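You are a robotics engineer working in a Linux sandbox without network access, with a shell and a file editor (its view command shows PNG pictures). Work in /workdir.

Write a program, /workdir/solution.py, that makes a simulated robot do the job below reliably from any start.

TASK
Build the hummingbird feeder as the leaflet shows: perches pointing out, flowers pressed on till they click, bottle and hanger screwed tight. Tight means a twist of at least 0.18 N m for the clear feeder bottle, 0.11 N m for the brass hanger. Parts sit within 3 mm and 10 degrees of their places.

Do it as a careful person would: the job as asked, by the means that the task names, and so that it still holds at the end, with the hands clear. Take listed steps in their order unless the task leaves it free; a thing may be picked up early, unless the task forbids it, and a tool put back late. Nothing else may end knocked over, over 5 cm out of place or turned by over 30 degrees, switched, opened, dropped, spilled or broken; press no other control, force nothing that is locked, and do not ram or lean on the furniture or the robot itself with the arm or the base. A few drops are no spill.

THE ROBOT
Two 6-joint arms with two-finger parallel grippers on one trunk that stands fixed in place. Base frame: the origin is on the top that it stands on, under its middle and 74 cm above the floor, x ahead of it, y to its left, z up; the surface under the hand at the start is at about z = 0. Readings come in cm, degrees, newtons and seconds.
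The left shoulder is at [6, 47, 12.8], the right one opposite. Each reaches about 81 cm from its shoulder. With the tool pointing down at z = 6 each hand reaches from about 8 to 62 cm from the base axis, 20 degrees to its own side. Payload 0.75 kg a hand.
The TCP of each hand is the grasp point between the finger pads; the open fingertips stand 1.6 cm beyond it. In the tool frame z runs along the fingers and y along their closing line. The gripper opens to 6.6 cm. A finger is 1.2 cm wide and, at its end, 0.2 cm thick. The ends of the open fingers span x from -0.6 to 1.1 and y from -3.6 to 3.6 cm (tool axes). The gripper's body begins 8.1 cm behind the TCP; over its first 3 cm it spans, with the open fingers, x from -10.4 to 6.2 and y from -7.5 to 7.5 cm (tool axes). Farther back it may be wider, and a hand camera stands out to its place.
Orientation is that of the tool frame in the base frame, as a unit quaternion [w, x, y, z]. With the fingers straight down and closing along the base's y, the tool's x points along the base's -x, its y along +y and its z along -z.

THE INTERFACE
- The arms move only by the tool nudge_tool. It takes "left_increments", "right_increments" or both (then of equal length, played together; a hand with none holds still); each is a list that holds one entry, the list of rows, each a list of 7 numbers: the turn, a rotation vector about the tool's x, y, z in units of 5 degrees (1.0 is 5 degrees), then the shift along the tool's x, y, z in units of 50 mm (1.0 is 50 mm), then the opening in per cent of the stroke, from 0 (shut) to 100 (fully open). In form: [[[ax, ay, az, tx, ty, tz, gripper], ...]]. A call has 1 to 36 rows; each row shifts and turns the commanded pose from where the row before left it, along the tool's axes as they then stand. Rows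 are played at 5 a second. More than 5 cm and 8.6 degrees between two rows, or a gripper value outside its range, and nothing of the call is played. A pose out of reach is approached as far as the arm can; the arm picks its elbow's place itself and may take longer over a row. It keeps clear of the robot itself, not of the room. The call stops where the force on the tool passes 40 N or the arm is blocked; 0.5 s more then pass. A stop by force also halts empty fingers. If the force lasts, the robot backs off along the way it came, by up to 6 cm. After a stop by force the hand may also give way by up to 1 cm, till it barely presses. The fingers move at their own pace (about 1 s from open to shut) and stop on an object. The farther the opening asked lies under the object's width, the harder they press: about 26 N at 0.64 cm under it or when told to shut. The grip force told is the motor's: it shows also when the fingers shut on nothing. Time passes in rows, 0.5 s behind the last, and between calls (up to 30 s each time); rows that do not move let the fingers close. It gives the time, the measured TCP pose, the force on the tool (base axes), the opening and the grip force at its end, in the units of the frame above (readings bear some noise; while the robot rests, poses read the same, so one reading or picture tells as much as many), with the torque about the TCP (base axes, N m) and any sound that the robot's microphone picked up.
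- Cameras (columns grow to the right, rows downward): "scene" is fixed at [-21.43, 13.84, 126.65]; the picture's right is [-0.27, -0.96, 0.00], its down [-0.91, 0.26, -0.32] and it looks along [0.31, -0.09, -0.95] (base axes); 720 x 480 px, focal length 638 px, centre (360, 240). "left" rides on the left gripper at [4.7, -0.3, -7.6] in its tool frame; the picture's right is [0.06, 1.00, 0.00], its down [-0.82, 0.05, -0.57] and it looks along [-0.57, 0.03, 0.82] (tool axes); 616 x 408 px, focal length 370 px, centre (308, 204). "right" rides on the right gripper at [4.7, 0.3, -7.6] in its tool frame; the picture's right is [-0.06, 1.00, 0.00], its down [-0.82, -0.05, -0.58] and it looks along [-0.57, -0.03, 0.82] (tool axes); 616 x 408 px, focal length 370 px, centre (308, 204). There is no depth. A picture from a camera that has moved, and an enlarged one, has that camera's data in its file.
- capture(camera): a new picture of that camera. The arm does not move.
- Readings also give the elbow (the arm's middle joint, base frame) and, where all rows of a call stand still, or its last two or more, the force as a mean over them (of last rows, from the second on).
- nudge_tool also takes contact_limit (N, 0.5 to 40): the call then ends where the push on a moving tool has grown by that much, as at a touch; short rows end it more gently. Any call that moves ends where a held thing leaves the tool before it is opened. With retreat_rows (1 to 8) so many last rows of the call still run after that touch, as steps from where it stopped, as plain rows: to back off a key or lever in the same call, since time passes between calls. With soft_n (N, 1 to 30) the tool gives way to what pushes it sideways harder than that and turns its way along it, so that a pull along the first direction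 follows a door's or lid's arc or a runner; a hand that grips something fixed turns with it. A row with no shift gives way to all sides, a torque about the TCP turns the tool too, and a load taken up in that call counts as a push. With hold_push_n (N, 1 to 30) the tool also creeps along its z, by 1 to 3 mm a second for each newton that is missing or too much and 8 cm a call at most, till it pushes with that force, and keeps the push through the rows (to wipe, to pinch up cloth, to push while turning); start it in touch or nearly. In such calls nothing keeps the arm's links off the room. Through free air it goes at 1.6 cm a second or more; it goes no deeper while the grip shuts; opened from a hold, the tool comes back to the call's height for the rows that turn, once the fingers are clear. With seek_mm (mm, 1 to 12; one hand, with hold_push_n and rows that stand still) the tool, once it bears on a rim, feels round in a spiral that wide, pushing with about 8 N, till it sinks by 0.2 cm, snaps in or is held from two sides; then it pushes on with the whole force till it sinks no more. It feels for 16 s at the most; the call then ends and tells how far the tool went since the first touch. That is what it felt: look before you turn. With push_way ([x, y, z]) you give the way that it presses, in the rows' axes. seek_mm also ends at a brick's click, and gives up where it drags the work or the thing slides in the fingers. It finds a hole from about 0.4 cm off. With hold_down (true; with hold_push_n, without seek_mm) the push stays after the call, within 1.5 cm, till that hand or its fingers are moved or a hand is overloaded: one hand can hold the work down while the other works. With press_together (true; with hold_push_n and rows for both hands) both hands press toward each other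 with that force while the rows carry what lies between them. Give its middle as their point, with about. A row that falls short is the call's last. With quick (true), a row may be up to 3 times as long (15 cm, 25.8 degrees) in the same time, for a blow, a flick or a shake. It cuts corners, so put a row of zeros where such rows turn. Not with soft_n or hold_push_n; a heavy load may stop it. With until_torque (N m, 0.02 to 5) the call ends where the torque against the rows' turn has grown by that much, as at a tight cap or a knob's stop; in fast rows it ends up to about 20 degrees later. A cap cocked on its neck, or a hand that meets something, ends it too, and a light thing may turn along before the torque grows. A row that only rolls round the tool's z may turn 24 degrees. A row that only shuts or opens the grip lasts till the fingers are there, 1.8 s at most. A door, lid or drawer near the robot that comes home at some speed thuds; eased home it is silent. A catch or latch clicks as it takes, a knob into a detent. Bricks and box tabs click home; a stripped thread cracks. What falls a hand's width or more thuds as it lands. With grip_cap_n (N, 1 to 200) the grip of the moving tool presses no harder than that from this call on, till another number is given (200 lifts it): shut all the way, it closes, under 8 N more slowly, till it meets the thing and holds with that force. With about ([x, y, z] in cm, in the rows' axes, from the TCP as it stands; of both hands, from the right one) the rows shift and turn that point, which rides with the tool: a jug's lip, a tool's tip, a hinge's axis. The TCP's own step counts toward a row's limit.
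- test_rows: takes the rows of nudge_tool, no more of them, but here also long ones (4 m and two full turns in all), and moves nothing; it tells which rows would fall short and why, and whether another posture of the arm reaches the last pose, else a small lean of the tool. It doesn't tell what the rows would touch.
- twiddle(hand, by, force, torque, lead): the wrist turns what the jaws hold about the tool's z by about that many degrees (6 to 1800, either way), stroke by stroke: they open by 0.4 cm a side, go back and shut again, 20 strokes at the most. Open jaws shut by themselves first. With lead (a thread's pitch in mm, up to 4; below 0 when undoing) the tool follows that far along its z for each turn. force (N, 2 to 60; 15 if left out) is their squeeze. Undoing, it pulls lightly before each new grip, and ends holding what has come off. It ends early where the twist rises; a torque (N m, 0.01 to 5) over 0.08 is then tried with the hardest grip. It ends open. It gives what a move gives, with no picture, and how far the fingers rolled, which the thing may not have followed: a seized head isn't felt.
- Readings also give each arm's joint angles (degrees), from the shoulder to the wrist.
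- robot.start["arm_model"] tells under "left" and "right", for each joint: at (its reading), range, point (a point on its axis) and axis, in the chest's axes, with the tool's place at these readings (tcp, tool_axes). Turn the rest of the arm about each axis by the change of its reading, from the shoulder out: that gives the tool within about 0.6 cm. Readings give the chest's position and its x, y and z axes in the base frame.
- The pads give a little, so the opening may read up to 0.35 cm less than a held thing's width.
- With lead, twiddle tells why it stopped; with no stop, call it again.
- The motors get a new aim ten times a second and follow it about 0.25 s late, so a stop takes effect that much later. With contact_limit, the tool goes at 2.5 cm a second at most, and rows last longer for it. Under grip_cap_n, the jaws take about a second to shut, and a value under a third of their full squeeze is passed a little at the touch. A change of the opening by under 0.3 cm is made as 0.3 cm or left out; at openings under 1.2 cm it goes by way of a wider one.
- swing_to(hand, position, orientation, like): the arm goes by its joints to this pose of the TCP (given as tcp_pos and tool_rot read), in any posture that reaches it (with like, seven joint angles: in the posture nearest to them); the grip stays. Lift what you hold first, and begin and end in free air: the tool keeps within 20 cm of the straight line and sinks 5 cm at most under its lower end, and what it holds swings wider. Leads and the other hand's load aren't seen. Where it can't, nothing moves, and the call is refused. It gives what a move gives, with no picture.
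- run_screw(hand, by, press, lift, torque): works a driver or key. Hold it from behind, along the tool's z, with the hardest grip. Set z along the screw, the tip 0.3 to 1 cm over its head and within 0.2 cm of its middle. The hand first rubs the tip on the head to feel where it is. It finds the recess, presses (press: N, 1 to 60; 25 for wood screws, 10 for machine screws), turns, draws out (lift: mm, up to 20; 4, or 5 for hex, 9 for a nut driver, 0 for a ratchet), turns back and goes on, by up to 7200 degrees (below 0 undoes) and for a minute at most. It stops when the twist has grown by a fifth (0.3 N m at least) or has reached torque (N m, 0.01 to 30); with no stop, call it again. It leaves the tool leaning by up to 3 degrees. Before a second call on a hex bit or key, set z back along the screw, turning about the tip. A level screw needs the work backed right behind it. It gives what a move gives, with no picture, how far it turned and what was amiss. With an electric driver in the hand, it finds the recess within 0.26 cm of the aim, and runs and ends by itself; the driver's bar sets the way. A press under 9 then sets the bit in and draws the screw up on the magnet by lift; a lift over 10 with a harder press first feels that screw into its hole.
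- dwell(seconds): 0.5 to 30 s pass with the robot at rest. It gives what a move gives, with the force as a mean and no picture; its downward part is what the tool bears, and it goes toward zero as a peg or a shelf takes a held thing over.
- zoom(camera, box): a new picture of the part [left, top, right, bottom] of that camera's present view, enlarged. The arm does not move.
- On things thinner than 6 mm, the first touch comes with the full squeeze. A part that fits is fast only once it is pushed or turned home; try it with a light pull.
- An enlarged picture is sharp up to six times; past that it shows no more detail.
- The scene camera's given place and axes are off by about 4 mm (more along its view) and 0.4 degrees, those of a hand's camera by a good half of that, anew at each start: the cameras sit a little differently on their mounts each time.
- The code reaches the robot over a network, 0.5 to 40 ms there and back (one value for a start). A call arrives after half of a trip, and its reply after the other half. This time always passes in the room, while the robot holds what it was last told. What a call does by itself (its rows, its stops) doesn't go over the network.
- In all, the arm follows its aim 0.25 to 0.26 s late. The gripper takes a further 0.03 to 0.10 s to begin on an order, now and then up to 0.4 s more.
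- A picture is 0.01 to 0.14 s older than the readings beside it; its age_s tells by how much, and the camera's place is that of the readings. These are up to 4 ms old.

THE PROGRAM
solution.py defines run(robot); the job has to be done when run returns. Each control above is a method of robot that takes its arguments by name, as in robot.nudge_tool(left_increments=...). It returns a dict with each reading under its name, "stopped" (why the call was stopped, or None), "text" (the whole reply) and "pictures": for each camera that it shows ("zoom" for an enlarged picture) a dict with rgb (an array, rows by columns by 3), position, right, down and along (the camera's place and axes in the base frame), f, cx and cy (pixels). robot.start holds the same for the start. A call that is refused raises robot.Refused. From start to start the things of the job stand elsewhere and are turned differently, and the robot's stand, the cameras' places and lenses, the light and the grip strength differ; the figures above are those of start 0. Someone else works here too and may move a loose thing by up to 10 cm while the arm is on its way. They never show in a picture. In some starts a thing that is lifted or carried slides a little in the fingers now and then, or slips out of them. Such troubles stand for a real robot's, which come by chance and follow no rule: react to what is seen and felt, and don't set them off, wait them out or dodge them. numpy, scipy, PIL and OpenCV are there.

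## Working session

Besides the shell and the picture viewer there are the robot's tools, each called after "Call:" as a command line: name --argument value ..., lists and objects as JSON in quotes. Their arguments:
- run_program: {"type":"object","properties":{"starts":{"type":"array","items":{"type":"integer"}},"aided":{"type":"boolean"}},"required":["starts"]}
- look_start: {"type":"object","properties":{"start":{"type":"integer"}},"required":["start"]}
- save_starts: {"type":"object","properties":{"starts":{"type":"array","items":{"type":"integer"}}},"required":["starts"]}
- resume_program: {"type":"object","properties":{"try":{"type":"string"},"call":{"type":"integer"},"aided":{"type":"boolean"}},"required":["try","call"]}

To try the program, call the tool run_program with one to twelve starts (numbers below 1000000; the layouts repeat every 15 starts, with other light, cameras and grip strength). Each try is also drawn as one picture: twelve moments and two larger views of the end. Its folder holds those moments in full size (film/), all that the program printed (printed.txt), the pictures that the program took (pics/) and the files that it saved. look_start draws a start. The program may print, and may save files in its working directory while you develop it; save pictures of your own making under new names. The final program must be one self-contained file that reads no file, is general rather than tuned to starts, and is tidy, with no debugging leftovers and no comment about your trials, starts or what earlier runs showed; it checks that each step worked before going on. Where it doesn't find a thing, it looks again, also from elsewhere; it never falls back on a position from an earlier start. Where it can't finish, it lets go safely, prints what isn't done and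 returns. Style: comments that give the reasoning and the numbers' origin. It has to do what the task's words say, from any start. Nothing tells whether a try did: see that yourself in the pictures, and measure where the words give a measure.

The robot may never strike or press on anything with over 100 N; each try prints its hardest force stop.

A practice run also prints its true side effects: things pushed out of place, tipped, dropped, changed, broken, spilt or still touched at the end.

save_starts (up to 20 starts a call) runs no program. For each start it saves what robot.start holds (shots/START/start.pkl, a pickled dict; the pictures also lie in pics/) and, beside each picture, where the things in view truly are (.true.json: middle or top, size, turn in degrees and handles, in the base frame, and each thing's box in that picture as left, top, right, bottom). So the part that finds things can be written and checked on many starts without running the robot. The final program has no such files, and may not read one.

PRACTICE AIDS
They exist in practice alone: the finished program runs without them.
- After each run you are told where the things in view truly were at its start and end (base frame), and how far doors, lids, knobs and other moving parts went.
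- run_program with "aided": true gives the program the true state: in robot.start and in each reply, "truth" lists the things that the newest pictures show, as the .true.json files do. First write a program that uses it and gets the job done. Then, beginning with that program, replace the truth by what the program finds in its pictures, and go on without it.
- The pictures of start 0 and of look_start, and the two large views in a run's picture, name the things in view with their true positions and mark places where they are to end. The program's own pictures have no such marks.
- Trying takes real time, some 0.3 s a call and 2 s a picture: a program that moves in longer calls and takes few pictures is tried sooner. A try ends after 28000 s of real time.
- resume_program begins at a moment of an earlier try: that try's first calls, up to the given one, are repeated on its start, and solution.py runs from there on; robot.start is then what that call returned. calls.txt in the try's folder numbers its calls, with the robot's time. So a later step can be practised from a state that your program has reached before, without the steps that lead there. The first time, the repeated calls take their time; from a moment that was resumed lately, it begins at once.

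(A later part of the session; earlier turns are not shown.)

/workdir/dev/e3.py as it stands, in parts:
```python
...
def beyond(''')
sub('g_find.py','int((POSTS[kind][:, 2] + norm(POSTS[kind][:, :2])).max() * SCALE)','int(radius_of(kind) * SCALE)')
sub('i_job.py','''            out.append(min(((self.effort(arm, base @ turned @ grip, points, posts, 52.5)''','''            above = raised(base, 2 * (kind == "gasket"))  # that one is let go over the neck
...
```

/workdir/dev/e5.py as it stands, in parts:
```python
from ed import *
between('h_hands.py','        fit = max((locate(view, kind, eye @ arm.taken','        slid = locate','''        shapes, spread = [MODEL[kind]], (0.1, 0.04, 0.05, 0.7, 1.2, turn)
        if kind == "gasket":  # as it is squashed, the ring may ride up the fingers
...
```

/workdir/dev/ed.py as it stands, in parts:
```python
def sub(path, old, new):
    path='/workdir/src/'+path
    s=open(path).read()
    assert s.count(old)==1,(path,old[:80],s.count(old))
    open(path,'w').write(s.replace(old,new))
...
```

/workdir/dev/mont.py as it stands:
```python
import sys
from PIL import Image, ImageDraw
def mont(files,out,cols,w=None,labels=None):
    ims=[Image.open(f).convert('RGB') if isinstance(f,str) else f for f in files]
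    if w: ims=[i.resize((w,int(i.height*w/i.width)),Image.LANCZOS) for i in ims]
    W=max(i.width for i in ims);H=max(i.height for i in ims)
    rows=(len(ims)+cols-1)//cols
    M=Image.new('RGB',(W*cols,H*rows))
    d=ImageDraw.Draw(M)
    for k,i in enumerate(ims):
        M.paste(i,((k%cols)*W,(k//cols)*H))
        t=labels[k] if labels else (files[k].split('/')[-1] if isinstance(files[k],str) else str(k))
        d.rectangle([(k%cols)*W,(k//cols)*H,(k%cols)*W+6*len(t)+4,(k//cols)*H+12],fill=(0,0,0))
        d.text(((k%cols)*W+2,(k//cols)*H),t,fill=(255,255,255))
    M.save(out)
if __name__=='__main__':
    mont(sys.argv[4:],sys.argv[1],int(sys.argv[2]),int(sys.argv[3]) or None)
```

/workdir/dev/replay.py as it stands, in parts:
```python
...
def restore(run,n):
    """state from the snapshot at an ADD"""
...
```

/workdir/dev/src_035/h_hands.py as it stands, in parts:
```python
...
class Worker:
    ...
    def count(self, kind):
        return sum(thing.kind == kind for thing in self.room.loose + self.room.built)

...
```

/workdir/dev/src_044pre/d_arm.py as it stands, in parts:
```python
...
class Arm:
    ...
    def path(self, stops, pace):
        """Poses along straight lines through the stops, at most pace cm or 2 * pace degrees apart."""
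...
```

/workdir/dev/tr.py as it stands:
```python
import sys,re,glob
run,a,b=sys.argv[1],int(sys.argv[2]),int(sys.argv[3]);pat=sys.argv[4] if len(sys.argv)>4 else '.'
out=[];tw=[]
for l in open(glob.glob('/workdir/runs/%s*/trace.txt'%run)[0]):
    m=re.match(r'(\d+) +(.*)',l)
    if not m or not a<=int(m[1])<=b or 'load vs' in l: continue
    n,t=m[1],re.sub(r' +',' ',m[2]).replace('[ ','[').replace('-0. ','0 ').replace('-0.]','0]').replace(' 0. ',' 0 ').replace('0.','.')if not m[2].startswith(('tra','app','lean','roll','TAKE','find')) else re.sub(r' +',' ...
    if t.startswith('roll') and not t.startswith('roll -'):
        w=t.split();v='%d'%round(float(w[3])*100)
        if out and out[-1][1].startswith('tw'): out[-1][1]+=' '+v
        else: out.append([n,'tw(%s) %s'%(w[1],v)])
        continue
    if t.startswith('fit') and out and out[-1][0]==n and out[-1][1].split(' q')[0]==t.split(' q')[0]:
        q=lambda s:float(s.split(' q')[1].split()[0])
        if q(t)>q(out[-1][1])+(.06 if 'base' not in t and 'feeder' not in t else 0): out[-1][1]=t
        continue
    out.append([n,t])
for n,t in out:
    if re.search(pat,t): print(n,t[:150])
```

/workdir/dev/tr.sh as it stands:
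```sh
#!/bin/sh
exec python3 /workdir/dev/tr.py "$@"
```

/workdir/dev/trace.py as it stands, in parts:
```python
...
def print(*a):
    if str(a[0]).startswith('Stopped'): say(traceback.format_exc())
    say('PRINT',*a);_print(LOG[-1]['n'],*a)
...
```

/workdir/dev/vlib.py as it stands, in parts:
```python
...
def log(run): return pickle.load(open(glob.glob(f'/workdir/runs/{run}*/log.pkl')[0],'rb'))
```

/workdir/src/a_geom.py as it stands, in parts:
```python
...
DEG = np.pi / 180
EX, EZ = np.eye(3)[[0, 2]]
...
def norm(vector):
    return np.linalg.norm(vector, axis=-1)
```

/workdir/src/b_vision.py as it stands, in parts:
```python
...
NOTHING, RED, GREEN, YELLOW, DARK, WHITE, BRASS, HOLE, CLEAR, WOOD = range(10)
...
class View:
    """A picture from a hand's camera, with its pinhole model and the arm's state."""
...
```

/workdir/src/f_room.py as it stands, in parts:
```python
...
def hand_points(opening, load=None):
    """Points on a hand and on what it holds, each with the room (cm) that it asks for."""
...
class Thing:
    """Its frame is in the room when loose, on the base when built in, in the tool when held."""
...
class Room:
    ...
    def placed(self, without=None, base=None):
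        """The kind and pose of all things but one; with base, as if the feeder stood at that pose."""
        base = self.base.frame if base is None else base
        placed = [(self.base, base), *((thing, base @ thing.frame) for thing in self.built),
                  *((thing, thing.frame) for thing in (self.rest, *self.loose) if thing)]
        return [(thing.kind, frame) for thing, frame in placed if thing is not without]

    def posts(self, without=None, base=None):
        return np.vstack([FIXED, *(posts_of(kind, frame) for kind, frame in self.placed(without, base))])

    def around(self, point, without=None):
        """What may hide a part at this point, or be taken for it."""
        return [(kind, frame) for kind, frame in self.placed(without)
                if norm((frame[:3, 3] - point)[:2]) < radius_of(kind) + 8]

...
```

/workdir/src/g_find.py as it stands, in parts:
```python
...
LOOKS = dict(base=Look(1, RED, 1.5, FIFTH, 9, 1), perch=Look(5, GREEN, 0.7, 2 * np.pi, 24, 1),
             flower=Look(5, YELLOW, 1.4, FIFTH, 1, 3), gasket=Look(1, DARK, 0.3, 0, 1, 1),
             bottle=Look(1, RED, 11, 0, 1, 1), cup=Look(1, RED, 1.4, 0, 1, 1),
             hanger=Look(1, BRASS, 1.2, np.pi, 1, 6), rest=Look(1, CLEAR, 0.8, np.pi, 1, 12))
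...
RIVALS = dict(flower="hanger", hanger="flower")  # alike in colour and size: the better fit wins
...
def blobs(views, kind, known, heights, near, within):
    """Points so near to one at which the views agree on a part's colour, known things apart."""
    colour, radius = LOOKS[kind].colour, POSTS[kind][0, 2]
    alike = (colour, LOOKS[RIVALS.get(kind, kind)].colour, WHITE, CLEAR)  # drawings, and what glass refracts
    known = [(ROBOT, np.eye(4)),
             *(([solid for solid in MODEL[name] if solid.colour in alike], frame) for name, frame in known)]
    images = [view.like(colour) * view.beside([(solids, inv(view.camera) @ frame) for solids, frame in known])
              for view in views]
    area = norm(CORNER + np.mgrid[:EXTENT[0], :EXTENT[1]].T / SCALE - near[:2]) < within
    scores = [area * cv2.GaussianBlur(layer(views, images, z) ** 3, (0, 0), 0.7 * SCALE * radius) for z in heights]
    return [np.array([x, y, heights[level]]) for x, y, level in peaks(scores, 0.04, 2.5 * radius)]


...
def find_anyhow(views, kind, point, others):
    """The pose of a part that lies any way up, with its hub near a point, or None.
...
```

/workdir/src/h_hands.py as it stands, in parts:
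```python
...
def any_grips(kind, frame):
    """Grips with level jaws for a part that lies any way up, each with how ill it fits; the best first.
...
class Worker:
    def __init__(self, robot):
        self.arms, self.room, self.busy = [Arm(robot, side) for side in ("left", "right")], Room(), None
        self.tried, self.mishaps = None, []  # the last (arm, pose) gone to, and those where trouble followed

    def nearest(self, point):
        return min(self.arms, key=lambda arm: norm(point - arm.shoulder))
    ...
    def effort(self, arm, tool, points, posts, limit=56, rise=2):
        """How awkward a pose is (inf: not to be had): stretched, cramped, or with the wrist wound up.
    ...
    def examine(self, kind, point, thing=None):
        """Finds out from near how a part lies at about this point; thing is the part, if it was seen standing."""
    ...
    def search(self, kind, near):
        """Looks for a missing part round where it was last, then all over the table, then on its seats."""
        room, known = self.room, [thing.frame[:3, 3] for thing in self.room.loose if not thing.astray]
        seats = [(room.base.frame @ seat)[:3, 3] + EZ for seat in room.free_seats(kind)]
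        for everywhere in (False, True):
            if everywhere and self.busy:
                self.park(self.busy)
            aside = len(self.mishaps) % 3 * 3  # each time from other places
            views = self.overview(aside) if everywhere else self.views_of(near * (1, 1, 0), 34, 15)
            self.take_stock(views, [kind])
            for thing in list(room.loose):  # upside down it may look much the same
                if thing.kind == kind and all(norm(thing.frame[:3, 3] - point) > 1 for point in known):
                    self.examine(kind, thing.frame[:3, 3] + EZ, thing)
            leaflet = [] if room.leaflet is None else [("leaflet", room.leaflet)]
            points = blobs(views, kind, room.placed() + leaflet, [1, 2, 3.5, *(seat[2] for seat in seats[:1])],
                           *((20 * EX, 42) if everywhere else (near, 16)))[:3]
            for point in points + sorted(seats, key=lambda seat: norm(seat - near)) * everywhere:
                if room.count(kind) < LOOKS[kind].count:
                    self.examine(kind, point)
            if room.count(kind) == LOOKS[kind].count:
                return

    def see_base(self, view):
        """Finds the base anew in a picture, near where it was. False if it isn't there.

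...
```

View /workdir/dev/m1.png

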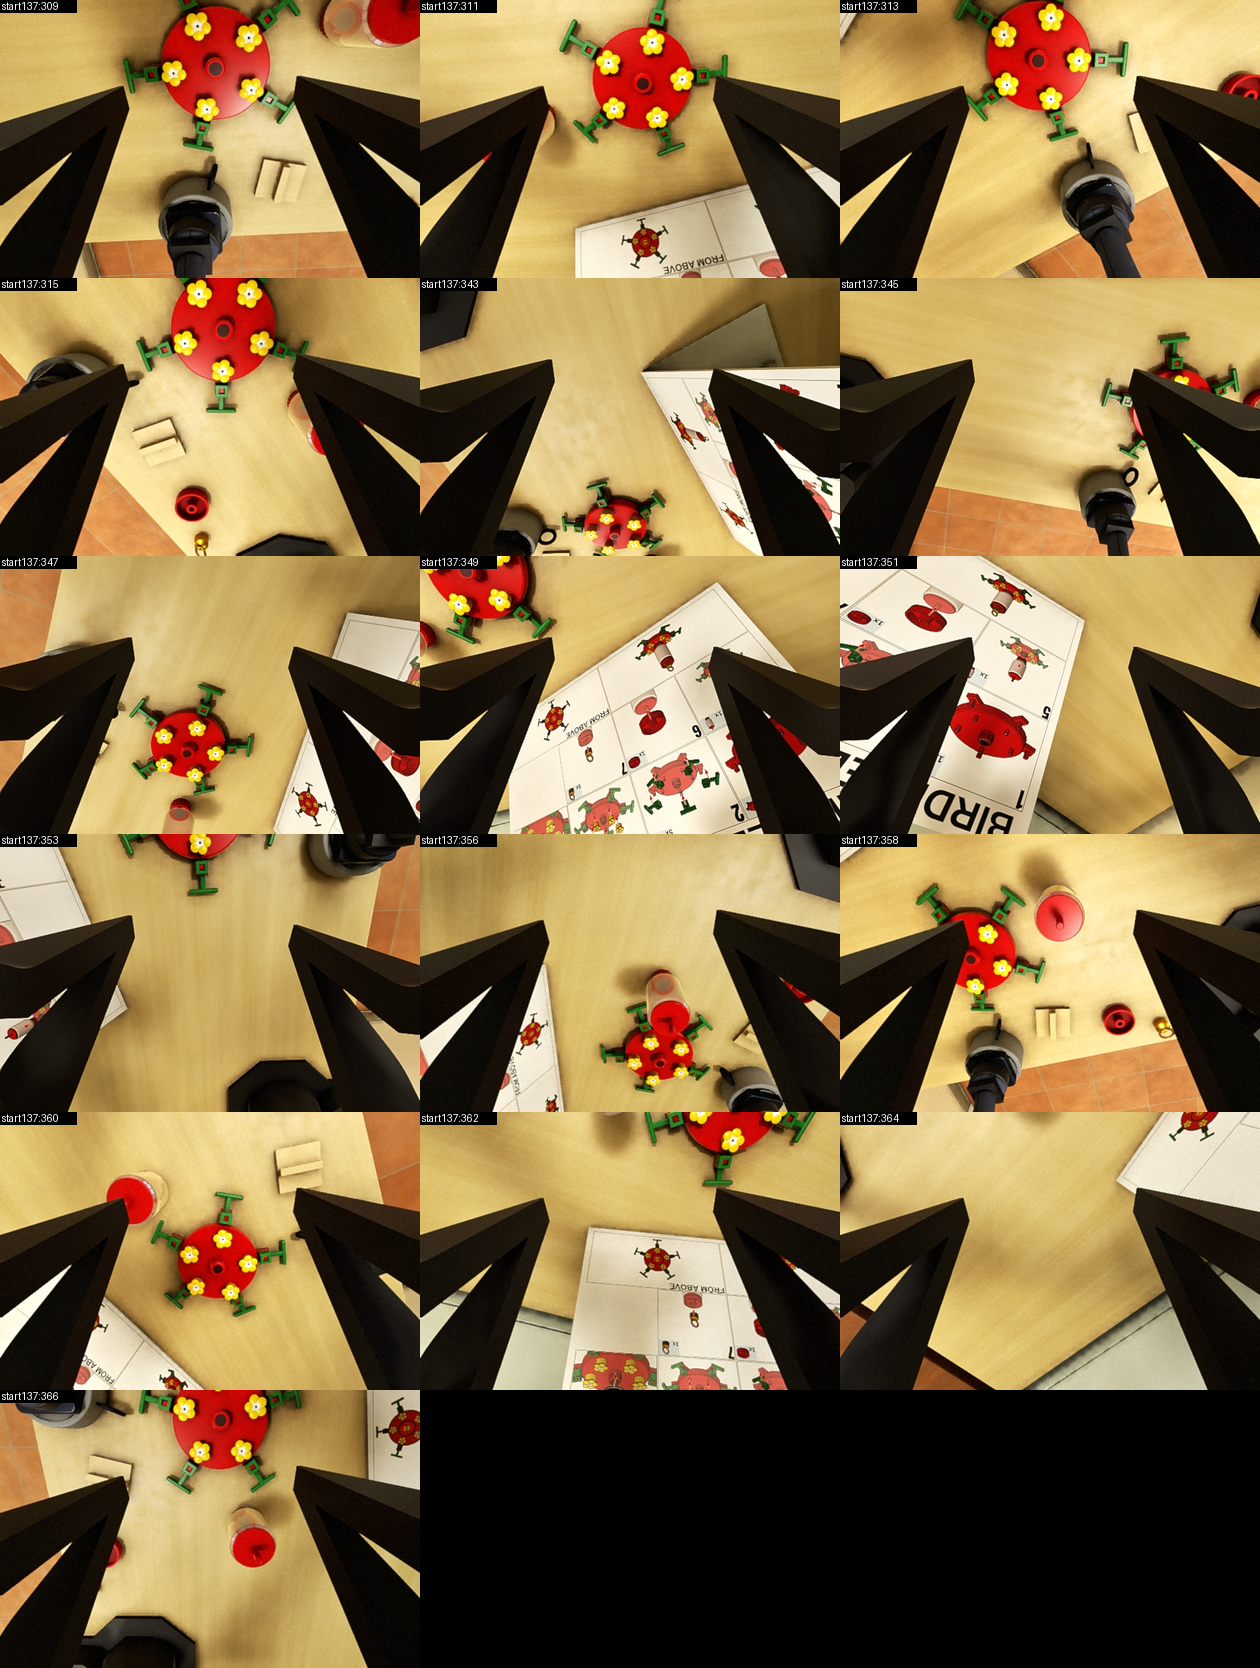

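```bash
cd /workdir; cat dev/replay.py; cat dev/xd.py dev/xd1.py | head -80; cat dev/vlib.py
```

```text
# replay(run, upto) -> Builder in the state it had when asking for call upto+1 (code must make the same calls)
from vlib import *
load('a','b','c','d','e','f','g','h','i',g=globals())
class Done(BaseException): pass
class Fake:
    Refused=ValueError
    def __init__(s,L,upto): s.L=L;s.n=0;s.start=L[0]['r'];s.upto=upto
    def __getattr__(s,name):
        def f(**kw):
            if s.n>=min(s.upto,len(s.L)-1): raise Done
            s.n+=1;e=s.L[s.n];assert e['call']==name,(s.n,name)
            r=dict(e['r']);r['pictures']={k:dict(p,rgb=cv2.imdecode(p['rgb'],1)) for k,p in r.get('pictures',{}).items()}
            return r
        return f
def replay(run,upto):
    B=Builder(Fake(log(run),upto))
    try: B.build()
    except Done: pass
    except Trouble as t: print('trouble',t)
    return B
def restore(run,n):
    """state from the snapshot at an ADD"""
    L=log(run);B=Builder(Fake(L,0));S=L[n]['room'];T=lambda x:x and Thing(*x);R=B.room
    R.base,R.rest,R.leaflet=T(S['base']),T(S['rest']),S['leaflet'];R.loose=[T(x) for x in S['loose']];R.built=[T(x) for x in S['built']]
    for t in R.built: t.fast=True
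    for A,s in zip(B.arms,S['arms']):
        A.__dict__.update(s)
        if A.side==S['busy']: B.busy=A
    return B

def build(s):
    s.get_bearings();s.prepare(PARTS[:2]);R=s.room;out=[]
    rng=np.random.default_rng(int(abs(s.arms[0].robot.start['left_ft_force'][0])*100+abs(s.arms[0].robot.start['right_ft_force'][1])*1000))
    def drop(kind,over,pitch,height):
        th=[t for t in R.loose if t.kind==kind];th=([t for t in th if t.astray] or [th[rng.integers(len(th))]])[0];pts=hand_points(GRIPS[kind].opening)
        e,A,g=min(((s.effort(A,th.frame@g,pts,R.posts(th))+c/9+9*abs(g[2,0]-np.sin(-pitch*DEG))*(kind!='gasket'),A,g) for c,g in any_grips(kind,th.frame)[::3] for A in s.arms),key=lambda o:o[0])
        if th.astray: e,A,g,pitch=min(((s.effort(A,th.frame@g,pts,R.posts(th))/5+9*abs(g[2,1])+5*(hand_pose((0,0,0),0,p*DEG)@inv(g))[2,2],A,g,p) for c,g in any_grips(kind,th.frame) if abs(g[2,1])<.1 for A in s.arms for p in (38,-38)),key=lambda o:o[0])
        s.take(A,th,g)
        spot=flat(R.base.frame)@upright(*rng.uniform(-4,4,2),4.2) if over==1 else s.free_spot(kind,th.frame[:3,3],[(A,grip_pose(kind,0))])
        for k in range(200):
            tool=hand_pose((0,0,0),rng.uniform(0,6.28),pitch*DEG);F=tool@A.load.frame
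            tool[:3,3]=spot[:3,3]-apply(F,MODEL[kind][0].middle*(kind!='bottle')+(0,0,7*(kind=='bottle')))*(1,1,0)+(0,0,height-lowest(kind,F))
            if s.effort(A,tool,pts,R.posts())<3 and R.route(A,tool): break
        s.travel(A,tool);A.grip(6.6);raise Trouble('dropped')
    for kind,over,pitch,height in PLAN:
        say('DROP',kind,over,pitch,height);n=len(LOG);o=[kind]
        try:
            s.attempt(drop,kind,over,pitch,height)
            if over==2: s.attempt(drop,kind,0,pitch,.3)
            for k in range(5):
                a=[t for t in R.loose if t.astray and t.kind==kind]
                if R.count(kind)<LOOKS[kind].count: o.append('LOST');break
                if R.built: o.append('seat');break
                if not a or (k>1 and o[-1]==o[-2]): break
                o.append('%.0f/%.1f'%(tilt_of(a[0].frame)/DEG,a[0].frame[2,3]))
                s.attempt(s.shift,a[0],s.nearest(R.base.frame[:3,3]))
        except Trouble as e: o.append(str(e))
        out.append('%d '%n+' '.join(o))
    _print(out)
Builder.build=build
def _q(*a): say('PRINT',*a)
PLAN=[('cup',2,38,1),('flower',2,38,1),('gasket',1,10,1),('hanger',1,30,1),('perch',2,38,1),('gasket',1,20,1),('bottle',1,10,.5)]
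import pickle,sys,glob
sys.path.insert(0,'/workdir/dev')
from mont import mont
from PIL import Image
def load(*names,g=None):
    for n in names:
        f=glob.glob(f'/workdir/src/{n}*.py')[0]; exec(compile(open(f).read(),f,'exec'),g)
    g['np'].set_printoptions(precision=2,suppress=True,linewidth=170)
def overlay(g,view,solids,frame,others=(),scale=2,crop=True,pad=25,img=None,size=None):
    cv2=g['cv2'];np=g['np']
    o=g['Outline'](view,solids,frame,others,3.0);sh,su=o.match(view,2.5)
    im=np.clip(view.rgb,0,255).astype(np.uint8)
    x0=y0=0
    if crop and len(o.pixels):
        x0,y0=np.maximum(o.pixels.min(0)-pad,0).astype(int);x1,y1=(o.pixels.max(0)+pad).astype(int);im=im[y0:y1,x0:x1]
    if size: scale=min(size[0]/im.shape[1],size[1]/im.shape[0])
    im=cv2.resize(im,None,fx=scale,fy=scale,interpolation=cv2.INTER_CUBIC) if img is None else np.array(img)
    for p,s,u,f in zip(o.pixels,sh,su,o.faint):
        q=((p-[x0,y0]+.5)*scale-.5)*16
        col=((0,255,255) if not f else (80,140,255)) if u>.3 and abs(s)<1.2 else (255,255,255) if not f else (255,0,255)
        cv2.circle(im,(int(q[0]),int(q[1])),14,col,-1,cv2.LINE_AA,4)
    return Image.fromarray(im)
def log(run): return pickle.load(open(glob.glob(f'/workdir/runs/{run}*/log.pkl')[0],'rb'))
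```

```bash
cd /workdir; dev/tr.sh 045_start137 394 700 | grep -E "blobs|anyhow|SEARCH|PRINT" | cut -c1-150 | head -60
```

```text
394 blobs [2.2 -3.8 4. ]
394 anyhow gasket 3 [2.25 -3.75 4. ] -> None 12s
394 SEARCH gasket [2.11 -3.87 .04]
401 blobs [2.5 3.5 2. ] [25. -8.8 2. ] [26.5 -1.5 2. ] [11. -.8 1. ] [6.5 -2.8 1. ]
411 blobs [2.5 4. .4]
411 anyhow gasket 3 [2.5 4. .4] -> None 10s
419 blobs [26. -1.2 1.2]
419 anyhow gasket 3 [26. -1.25 1.2 ] -> None 10s
427 blobs [27.5 -1. .4]
427 anyhow gasket 3 [27.5 -1. .4] -> None 10s
456 blobs [. -23.8 1. ] [26.8 -1. 1. ] [2.8 4. 2. ] [4.8 -23.2 3.5] [25.5 -8.8 2. ]
462 blobs [.8 -24. 1.6]
462 anyhow gasket 3 [.75 -24. 1.6 ] -> None 6s
469 blobs [27.8 -1. .4]
469 anyhow gasket 3 [27.75 -1. .4 ] -> None 11s
477 blobs [2.5 4. .4]
477 anyhow gasket 3 [2.5 4. .4] -> None 12s
485 blobs [2.2 -3.8 4. ]
485 anyhow gasket 3 [2.25 -3.75 4. ] -> None 16s
485 PRINT Trouble: no gasket is to be found.
490 SEARCH gasket [2.11 -3.8 -.05]
497 blobs [2.5 3. 2. ] [25. -9. 1.] [26.5 -1.5 2. ] [6.5 -2.8 1. ] [11. -.5 1. ]
507 blobs [2.5 4.2 .8]
507 anyhow gasket 3 [2.5 4.25 .8 ] -> None 13s
515 blobs [25.8 -9.8 1.6]
515 anyhow gasket 3 [25.75 -9.75 1.6 ] -> None 14s
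523 blobs [27.8 -1. .4]
523 anyhow gasket 3 [27.75 -1. .4 ] -> None 13s
552 blobs [. -23.8 1. ] [26.5 -1. 1. ] [4.8 -23. 3.1] [2.8 4. 2. ] [25.2 -8.8 2. ]
558 blobs [.8 -24. 1.6]
558 anyhow gasket 3 [.75 -24. 1.6 ] -> None 6s
565 blobs [27.8 -1. .4]
565 anyhow gasket 3 [27.75 -1. .4 ] -> None 14s
572 blobs [1.5 -23.8 1.6]
572 anyhow gasket 3 [1.5 -23.75 1.6 ] -> None 5s
579 blobs
579 anyhow gasket 3 [2.11 -3.8 3.15] -> None 14s
579 PRINT Trouble: no gasket is to be found.
585 SEARCH gasket [2.11 -3.85 -.01]
593 blobs [2.5 3.2 2. ] [26.5 -1.5 2. ] [25. -9. 1.] [6.5 -2.8 1. ] [11. -.8 1. ]
603 blobs [2.5 4. .8]
603 anyhow gasket 3 [2.5 4. .8] -> None 10s
611 blobs [27.5 -1. .4]
611 anyhow gasket 3 [27.5 -1. .4] -> None 10s
619 blobs [26. -1. 1.2]
619 anyhow gasket 3 [26. -1. 1.2] -> None 13s
648 blobs [27. -1. 1.] [.8 -24. 2. ] [2.8 4. 1. ]
655 blobs [27.5 -1. .4]
655 anyhow gasket 3 [27.5 -1. .4] -> None 11s
662 blobs [.5 -24. 1.6]
662 anyhow gasket 3 [.5 -24. 1.6] -> None 7s
672 blobs [2.5 4. .8]
672 anyhow gasket 3 [2.5 4. .8] -> None 14s
680 blobs
680 anyhow gasket 3 [2.11 -3.85 3.19] -> None 16s
680 PRINT Trouble: no gasket is to be found.
685 SEARCH gasket [2.12 -3.82 -.03]
693 blobs [2.5 3.2 2. ] [26.5 -1.5 2. ] [25.2 -9. 1. ] [6.5 -2.8 1. ] [11. -.8 1. ]
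```

```bash
cd /workdir/dev
python3 - <<'E'
from ed import *
sub('g_find.py',"""    alike = (colour, LOOKS[RIVALS.get(kind, kind)].colour, WHITE, CLEAR)  # drawings, and what glass refracts
""","""    alike = [colour, LOOKS[RIVALS.get(kind, kind)].colour, WHITE, CLEAR]  # drawings, and what glass refracts
    alike += [DARK, GREEN, HOLE] if colour in (DARK, GREEN) else []  # all three are black in the shade
""")
sub('h_hands.py',"""        self.tried, self.mishaps = None, []  # the last (arm, pose) gone to, and those where trouble followed
""","""        self.tried, self.mishaps = None, []  # the last (arm, pose) gone to, and those where trouble followed
        self.examined = []  # the points looked at closely since a part went missing
""")
sub('h_hands.py',"""                           *((20 * EX, 42) if everywhere else (near, 16)))[:3]
            for point in points + sorted(seats, key=lambda seat: norm(seat - near)) * everywhere:
                if room.count(kind) < LOOKS[kind].count:
                    self.examine(kind, point)
            if room.count(kind) == LOOKS[kind].count:
                return
""","""                           *((20 * EX, 42) if everywhere else (near, 16)))
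            points.sort(key=lambda point: sum(norm((point - other)[:2]) < 2 for other in self.examined))  # new ones first
            for point in points[:3] + sorted(seats, key=lambda seat: norm(seat - near)) * everywhere:
                if room.count(kind) < LOOKS[kind].count:
                    self.examine(kind, point)
                    self.examined.append(point)
            if room.count(kind) == LOOKS[kind].count:
                return self.examined.clear()
""")
E
cat > t30.py <<'E'
from replay import *
import replay as R_
B=restore('045_start137',294);L=log('045_start137');R=B.room
R.loose=[t for t in R.loose if t.kind!='gasket']
def view(n):
    e=L[n];A=[a for a in B.arms if a.side==e['kw']['camera']][0];A.__dict__.update(e['state']);A.load=None
    p=list(e['r']['pictures'].values())[0];return View(dict(p,rgb=cv2.imdecode(p['rgb'],1)),A)
for ns,near in (((311,313,315),(np.array([18.2,-4.9,12]),16)),((343,345,347,349,351,353,356,358,360,362,364,366),(20*EX,42))):
    V=[view(n) for n in ns]
    print(np.array(blobs(V,'gasket',R.placed()+[('leaflet',R.leaflet)],[1,2,3.5,3.2],*near)))
V=[view(n) for n in (309,313,345,366)]
f=find_anyhow(V,'gasket',np.array([6.5,-2.5,1.9]),R.around(np.array([6.5,-2.5,1.9])));print(f)
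pickle.dump(f,open('g137.pkl','wb'))
if f is not None:
    th=Thing('gasket',f,True);R.loose.append(th);pts=hand_points(1.6);posts=R.posts(th)
    o=sorted(((c+B.effort(A,f@g,pts,posts,rise=0),c,A.side,g) for c,g in any_grips('gasket',f) for A in B.arms),key=lambda x:x[0])
    for e,c,s,g in o[:8]: print('%.1f %.1f'%(e,c),s,(f@g)[:3,3],(f@g)[:3,2],'askew %.0f'%(np.arcsin(abs(g[2,1]))/DEG))
E
python3 t30.py
```

```text
[[ 6.5 -3.   1. ]]
[]
[[ 0.92  0.1  -0.37  5.91]
 [-0.37 -0.03 -0.93 -2.41]
 [-0.11  0.99  0.01  1.69]
 [ 0.    0.    0.    1.  ]]
9.4 8.1 right [ 7.06 -4.29  2.35] [ 0.12  0.71 -0.69] askew 12
11.0 8.8 right [ 7.08 -4.19  2.5 ] [ 0.1   0.61 -0.79] askew 12
11.4 10.0 right [ 7.18 -4.31  2.35] [ 0.05  0.72 -0.69] askew 18
12.3 10.7 right [ 7.19 -4.2   2.5 ] [ 0.04  0.61 -0.79] askew 18
13.0 12.0 right [ 7.3  -4.31  2.35] [-0.03  0.72 -0.69] askew 24
13.4 12.7 right [ 7.3  -4.21  2.5 ] [-0.02  0.62 -0.79] askew 24
14.9 14.1 right [ 7.42 -4.3   2.35] [-0.1   0.71 -0.69] askew 30
15.1 14.7 right [ 7.41 -4.2   2.51] [-0.09  0.61 -0.79] askew 30
```

```bash
cd /workdir; awk 'length>120 {print FILENAME":"FNR": "length}' src/*.py; python3 - <<'E'
import sys;sys.path.insert(0,'/workdir/dev')
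from ed import *
sub('h_hands.py',"""            points.sort(key=lambda point: sum(norm((point - other)[:2]) < 2 for other in self.examined))  # new ones first
""","""            points.sort(key=lambda point: sum(norm((point - old)[:2]) < 2 for old in self.examined))  # new ones first
""")
E
dev/mk.sh; for s in 136; do dev/tr.sh 045_start$s 150 240 | cut -c1-170 | grep -vE "travel|fit base"; done
```

```text
src/h_hands.py:239: 122
150 approach x1 p[10.2 32.4 2.8] e[-0.4 0.8 -0.8] F[0.4 -0.3 3.7] w3.60
151 lean 0 p[10.2 32.7 2.2] e[-0.6 0.9 -0.1] F[-0.9 -1.4 4.7] w3.60
152 grip 0 w 1.5 33.3
154 fit perch q.89 [1. .1 .2 0 -.7 .8]
156 fit perch q.82 [1.1 .1 0 0 -.8 .6]
156 miss .32
157 approach x1 p[11.8 10.6 4.7] e[0.6 0.1 -0.2] F[-0.4 -1. 3.7] w1.50
158 fit perch q.88 [1. .1 .1 -.1 -.7 .6]
158 miss .05
159 lean 0 p[11.7 10.6 3.8] e[0.2 -0.2 -0.7] F[0.4 -1.2 4.1] w1.50
160 lean 4 p[11.7 10.6 2.9] e[-0.2 0.4 -0.4] F[0.58 -1.42 7.11] w1.50
162 grip 2.8 w 2.79 .2
164 fit perch q.86 [1.9 .1 -.1 0 .5 -.1]
164 PRINT Trouble: the perch is not seen on its seat.
164 RECOVER
166 grip 2.8 w 2.79 .0
169 ADD perch cpu 39
171 fit perch q.92 [.6 .5 -2.1 -.4 1. .1]
173 approach x1 p[11.7 10.7 2.8] e[-0.1 -0. -0.8] F[0.4 -0.4 4.5] w2.79
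174 grip 0 w 1.48 32.8
175 lean 4 p[11.7 10.8 2.6] e[-0.4 1.1 -4.1] F[0.79 -2.82 4.5 ] w1.48
177 grip 2.8 w 2.78 .2
179 fit perch q.90 [.6 -.3 -1.1 -.1 .9 -.2]
179 ADD flower cpu 39
179 TAKE flower left [9.41 23.16] pitch 0 lean 0
181 fit flower q.95 [.9 .1 .2 0 0 1.1]
183 approach x1 p[9.4 22.7 2.9] e[-0.2 -0. -0. ] F[0.7 -1. 4.6] w4.38
184 lean 0 p[9.4 22.8 2.2] e[-0.8 0.6 -0.5] F[-0.2 -0.2 4.8] w4.38
185 grip 0 w 2.41 32.3
187 fit flower q.86 [.2 .1 .2 -.1 .2 -.4]
189 fit flower q.89 [-.1 0 1. -.1 -1.2 -.3]
189 miss .15
190 approach x1 p[12.7 3. 5.5] e[-0.1 -0. 0.5] F[0.7 -0.6 3.6] w2.41
191 fit flower q.88 [0 0 . 0 0 -.1]
191 miss .06
192 lean 0 p[12.7 2.9 4.8] e[-0.1 -0.7 0.7] F[0.1 0. 4.1] w2.41
193 lean 4 p[12.7 2.9 4.3] e[-0.4 -1. 0.8] F[0.69 -1.55 10.81] w2.41
194 lean 10 p[12.7 2.9 4.3] e[-0.4 -1. 0.7] F[0.76 -4.18 13.92] w2.41
195 !! None heard: snap
195 lean 15 p[12.7 3. 4.3] e[-0.3 -0.4 0. ] F[0.18 -0.96 15.26] w2.41
197 grip 3.8 w 3.81 .0
199 fit flower q.97 [. -.2 .3 -.1 0 -.2]
199 ADD flower cpu 42
199 TAKE flower left [3.01 24.47] pitch 0 lean 0
201 fit flower q.93 [.5 -1. .1 0 0 1.6]
204 approach x2 p[2.9 24. 2.9] e[-0.7 -0.4 -0.2] F[0.5 -1.6 3.7] w4.41
205 lean 0 p[2.8 24. 2.2] e[-1. -0.3 -0.4] F[-0.8 -0.7 4.6] w4.41
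206 grip 0 w 2.41 33.3
208 fit flower q.80 [1.2 -.1 .3 .2 .3 .6]
210 fit flower q.82 [1.1 -.2 .9 .2 -.7 .4]
210 miss .27
213 approach x3 p[13.6 8.6 5.6] e[0.1 -0.6 0.2] F[0.8 -1.4 3.4] w2.41
214 fit flower q.83 [1.1 -.2 .8 .2 -.6 .2]
214 miss .01
215 lean 0 p[13.6 8.6 4.8] e[-0.1 -0.5 0.8] F[1. -1. 3.] w2.41
216 lean 4 p[13.6 8.6 4.4] e[-0.1 -0.5 0.8] F[0.55 -1.63 8.74] w2.41
217 lean 10 p[13.6 8.7 4.4] e[-0.2 -0.4 0.8] F[0.47 -1.22 13.64] w2.41
218 lean 15 p[13.6 8.7 4.4] e[-0.2 -0.5 0.5] F[-1.03 1.53 16.55] w2.41
219 !! None heard: snap
219 lean 20 p[13.6 8.6 4.3] e[-0.1 -0.5 -0.4] F[0.3 -2.67 18.82] w2.41
221 grip 3.8 w 3.8 .1
223 fit flower q.97 [.1 .1 .2 -.1 0 .3]
223 ADD flower cpu 44
223 TAKE flower left [-1.54 21.58] pitch 0 lean 0
225 fit flower q.96 [-1.1 -2.8 0 . 0 .4]
227 approach x1 p[-1.6 21.2 2.9] e[0.9 -0.1 0.2] F[1. -0.3 4.1] w4.39
228 lean 0 p[-1.7 21.3 2.1] e[-0.3 0.1 -0.8] F[0. -0.3 4.8] w4.39
229 grip 0 w .0 25.4
229 PRINT Trouble: the fingers missed the flower.
229 RECOVER
231 grip 3.8 w 3.8 .0
234 SEARCH flower [-1.82 21.43 1.93]
240 find flower (-3.0 15.3) (2.5 14.6) (1.4 30.5) (15.2 7.6)
```

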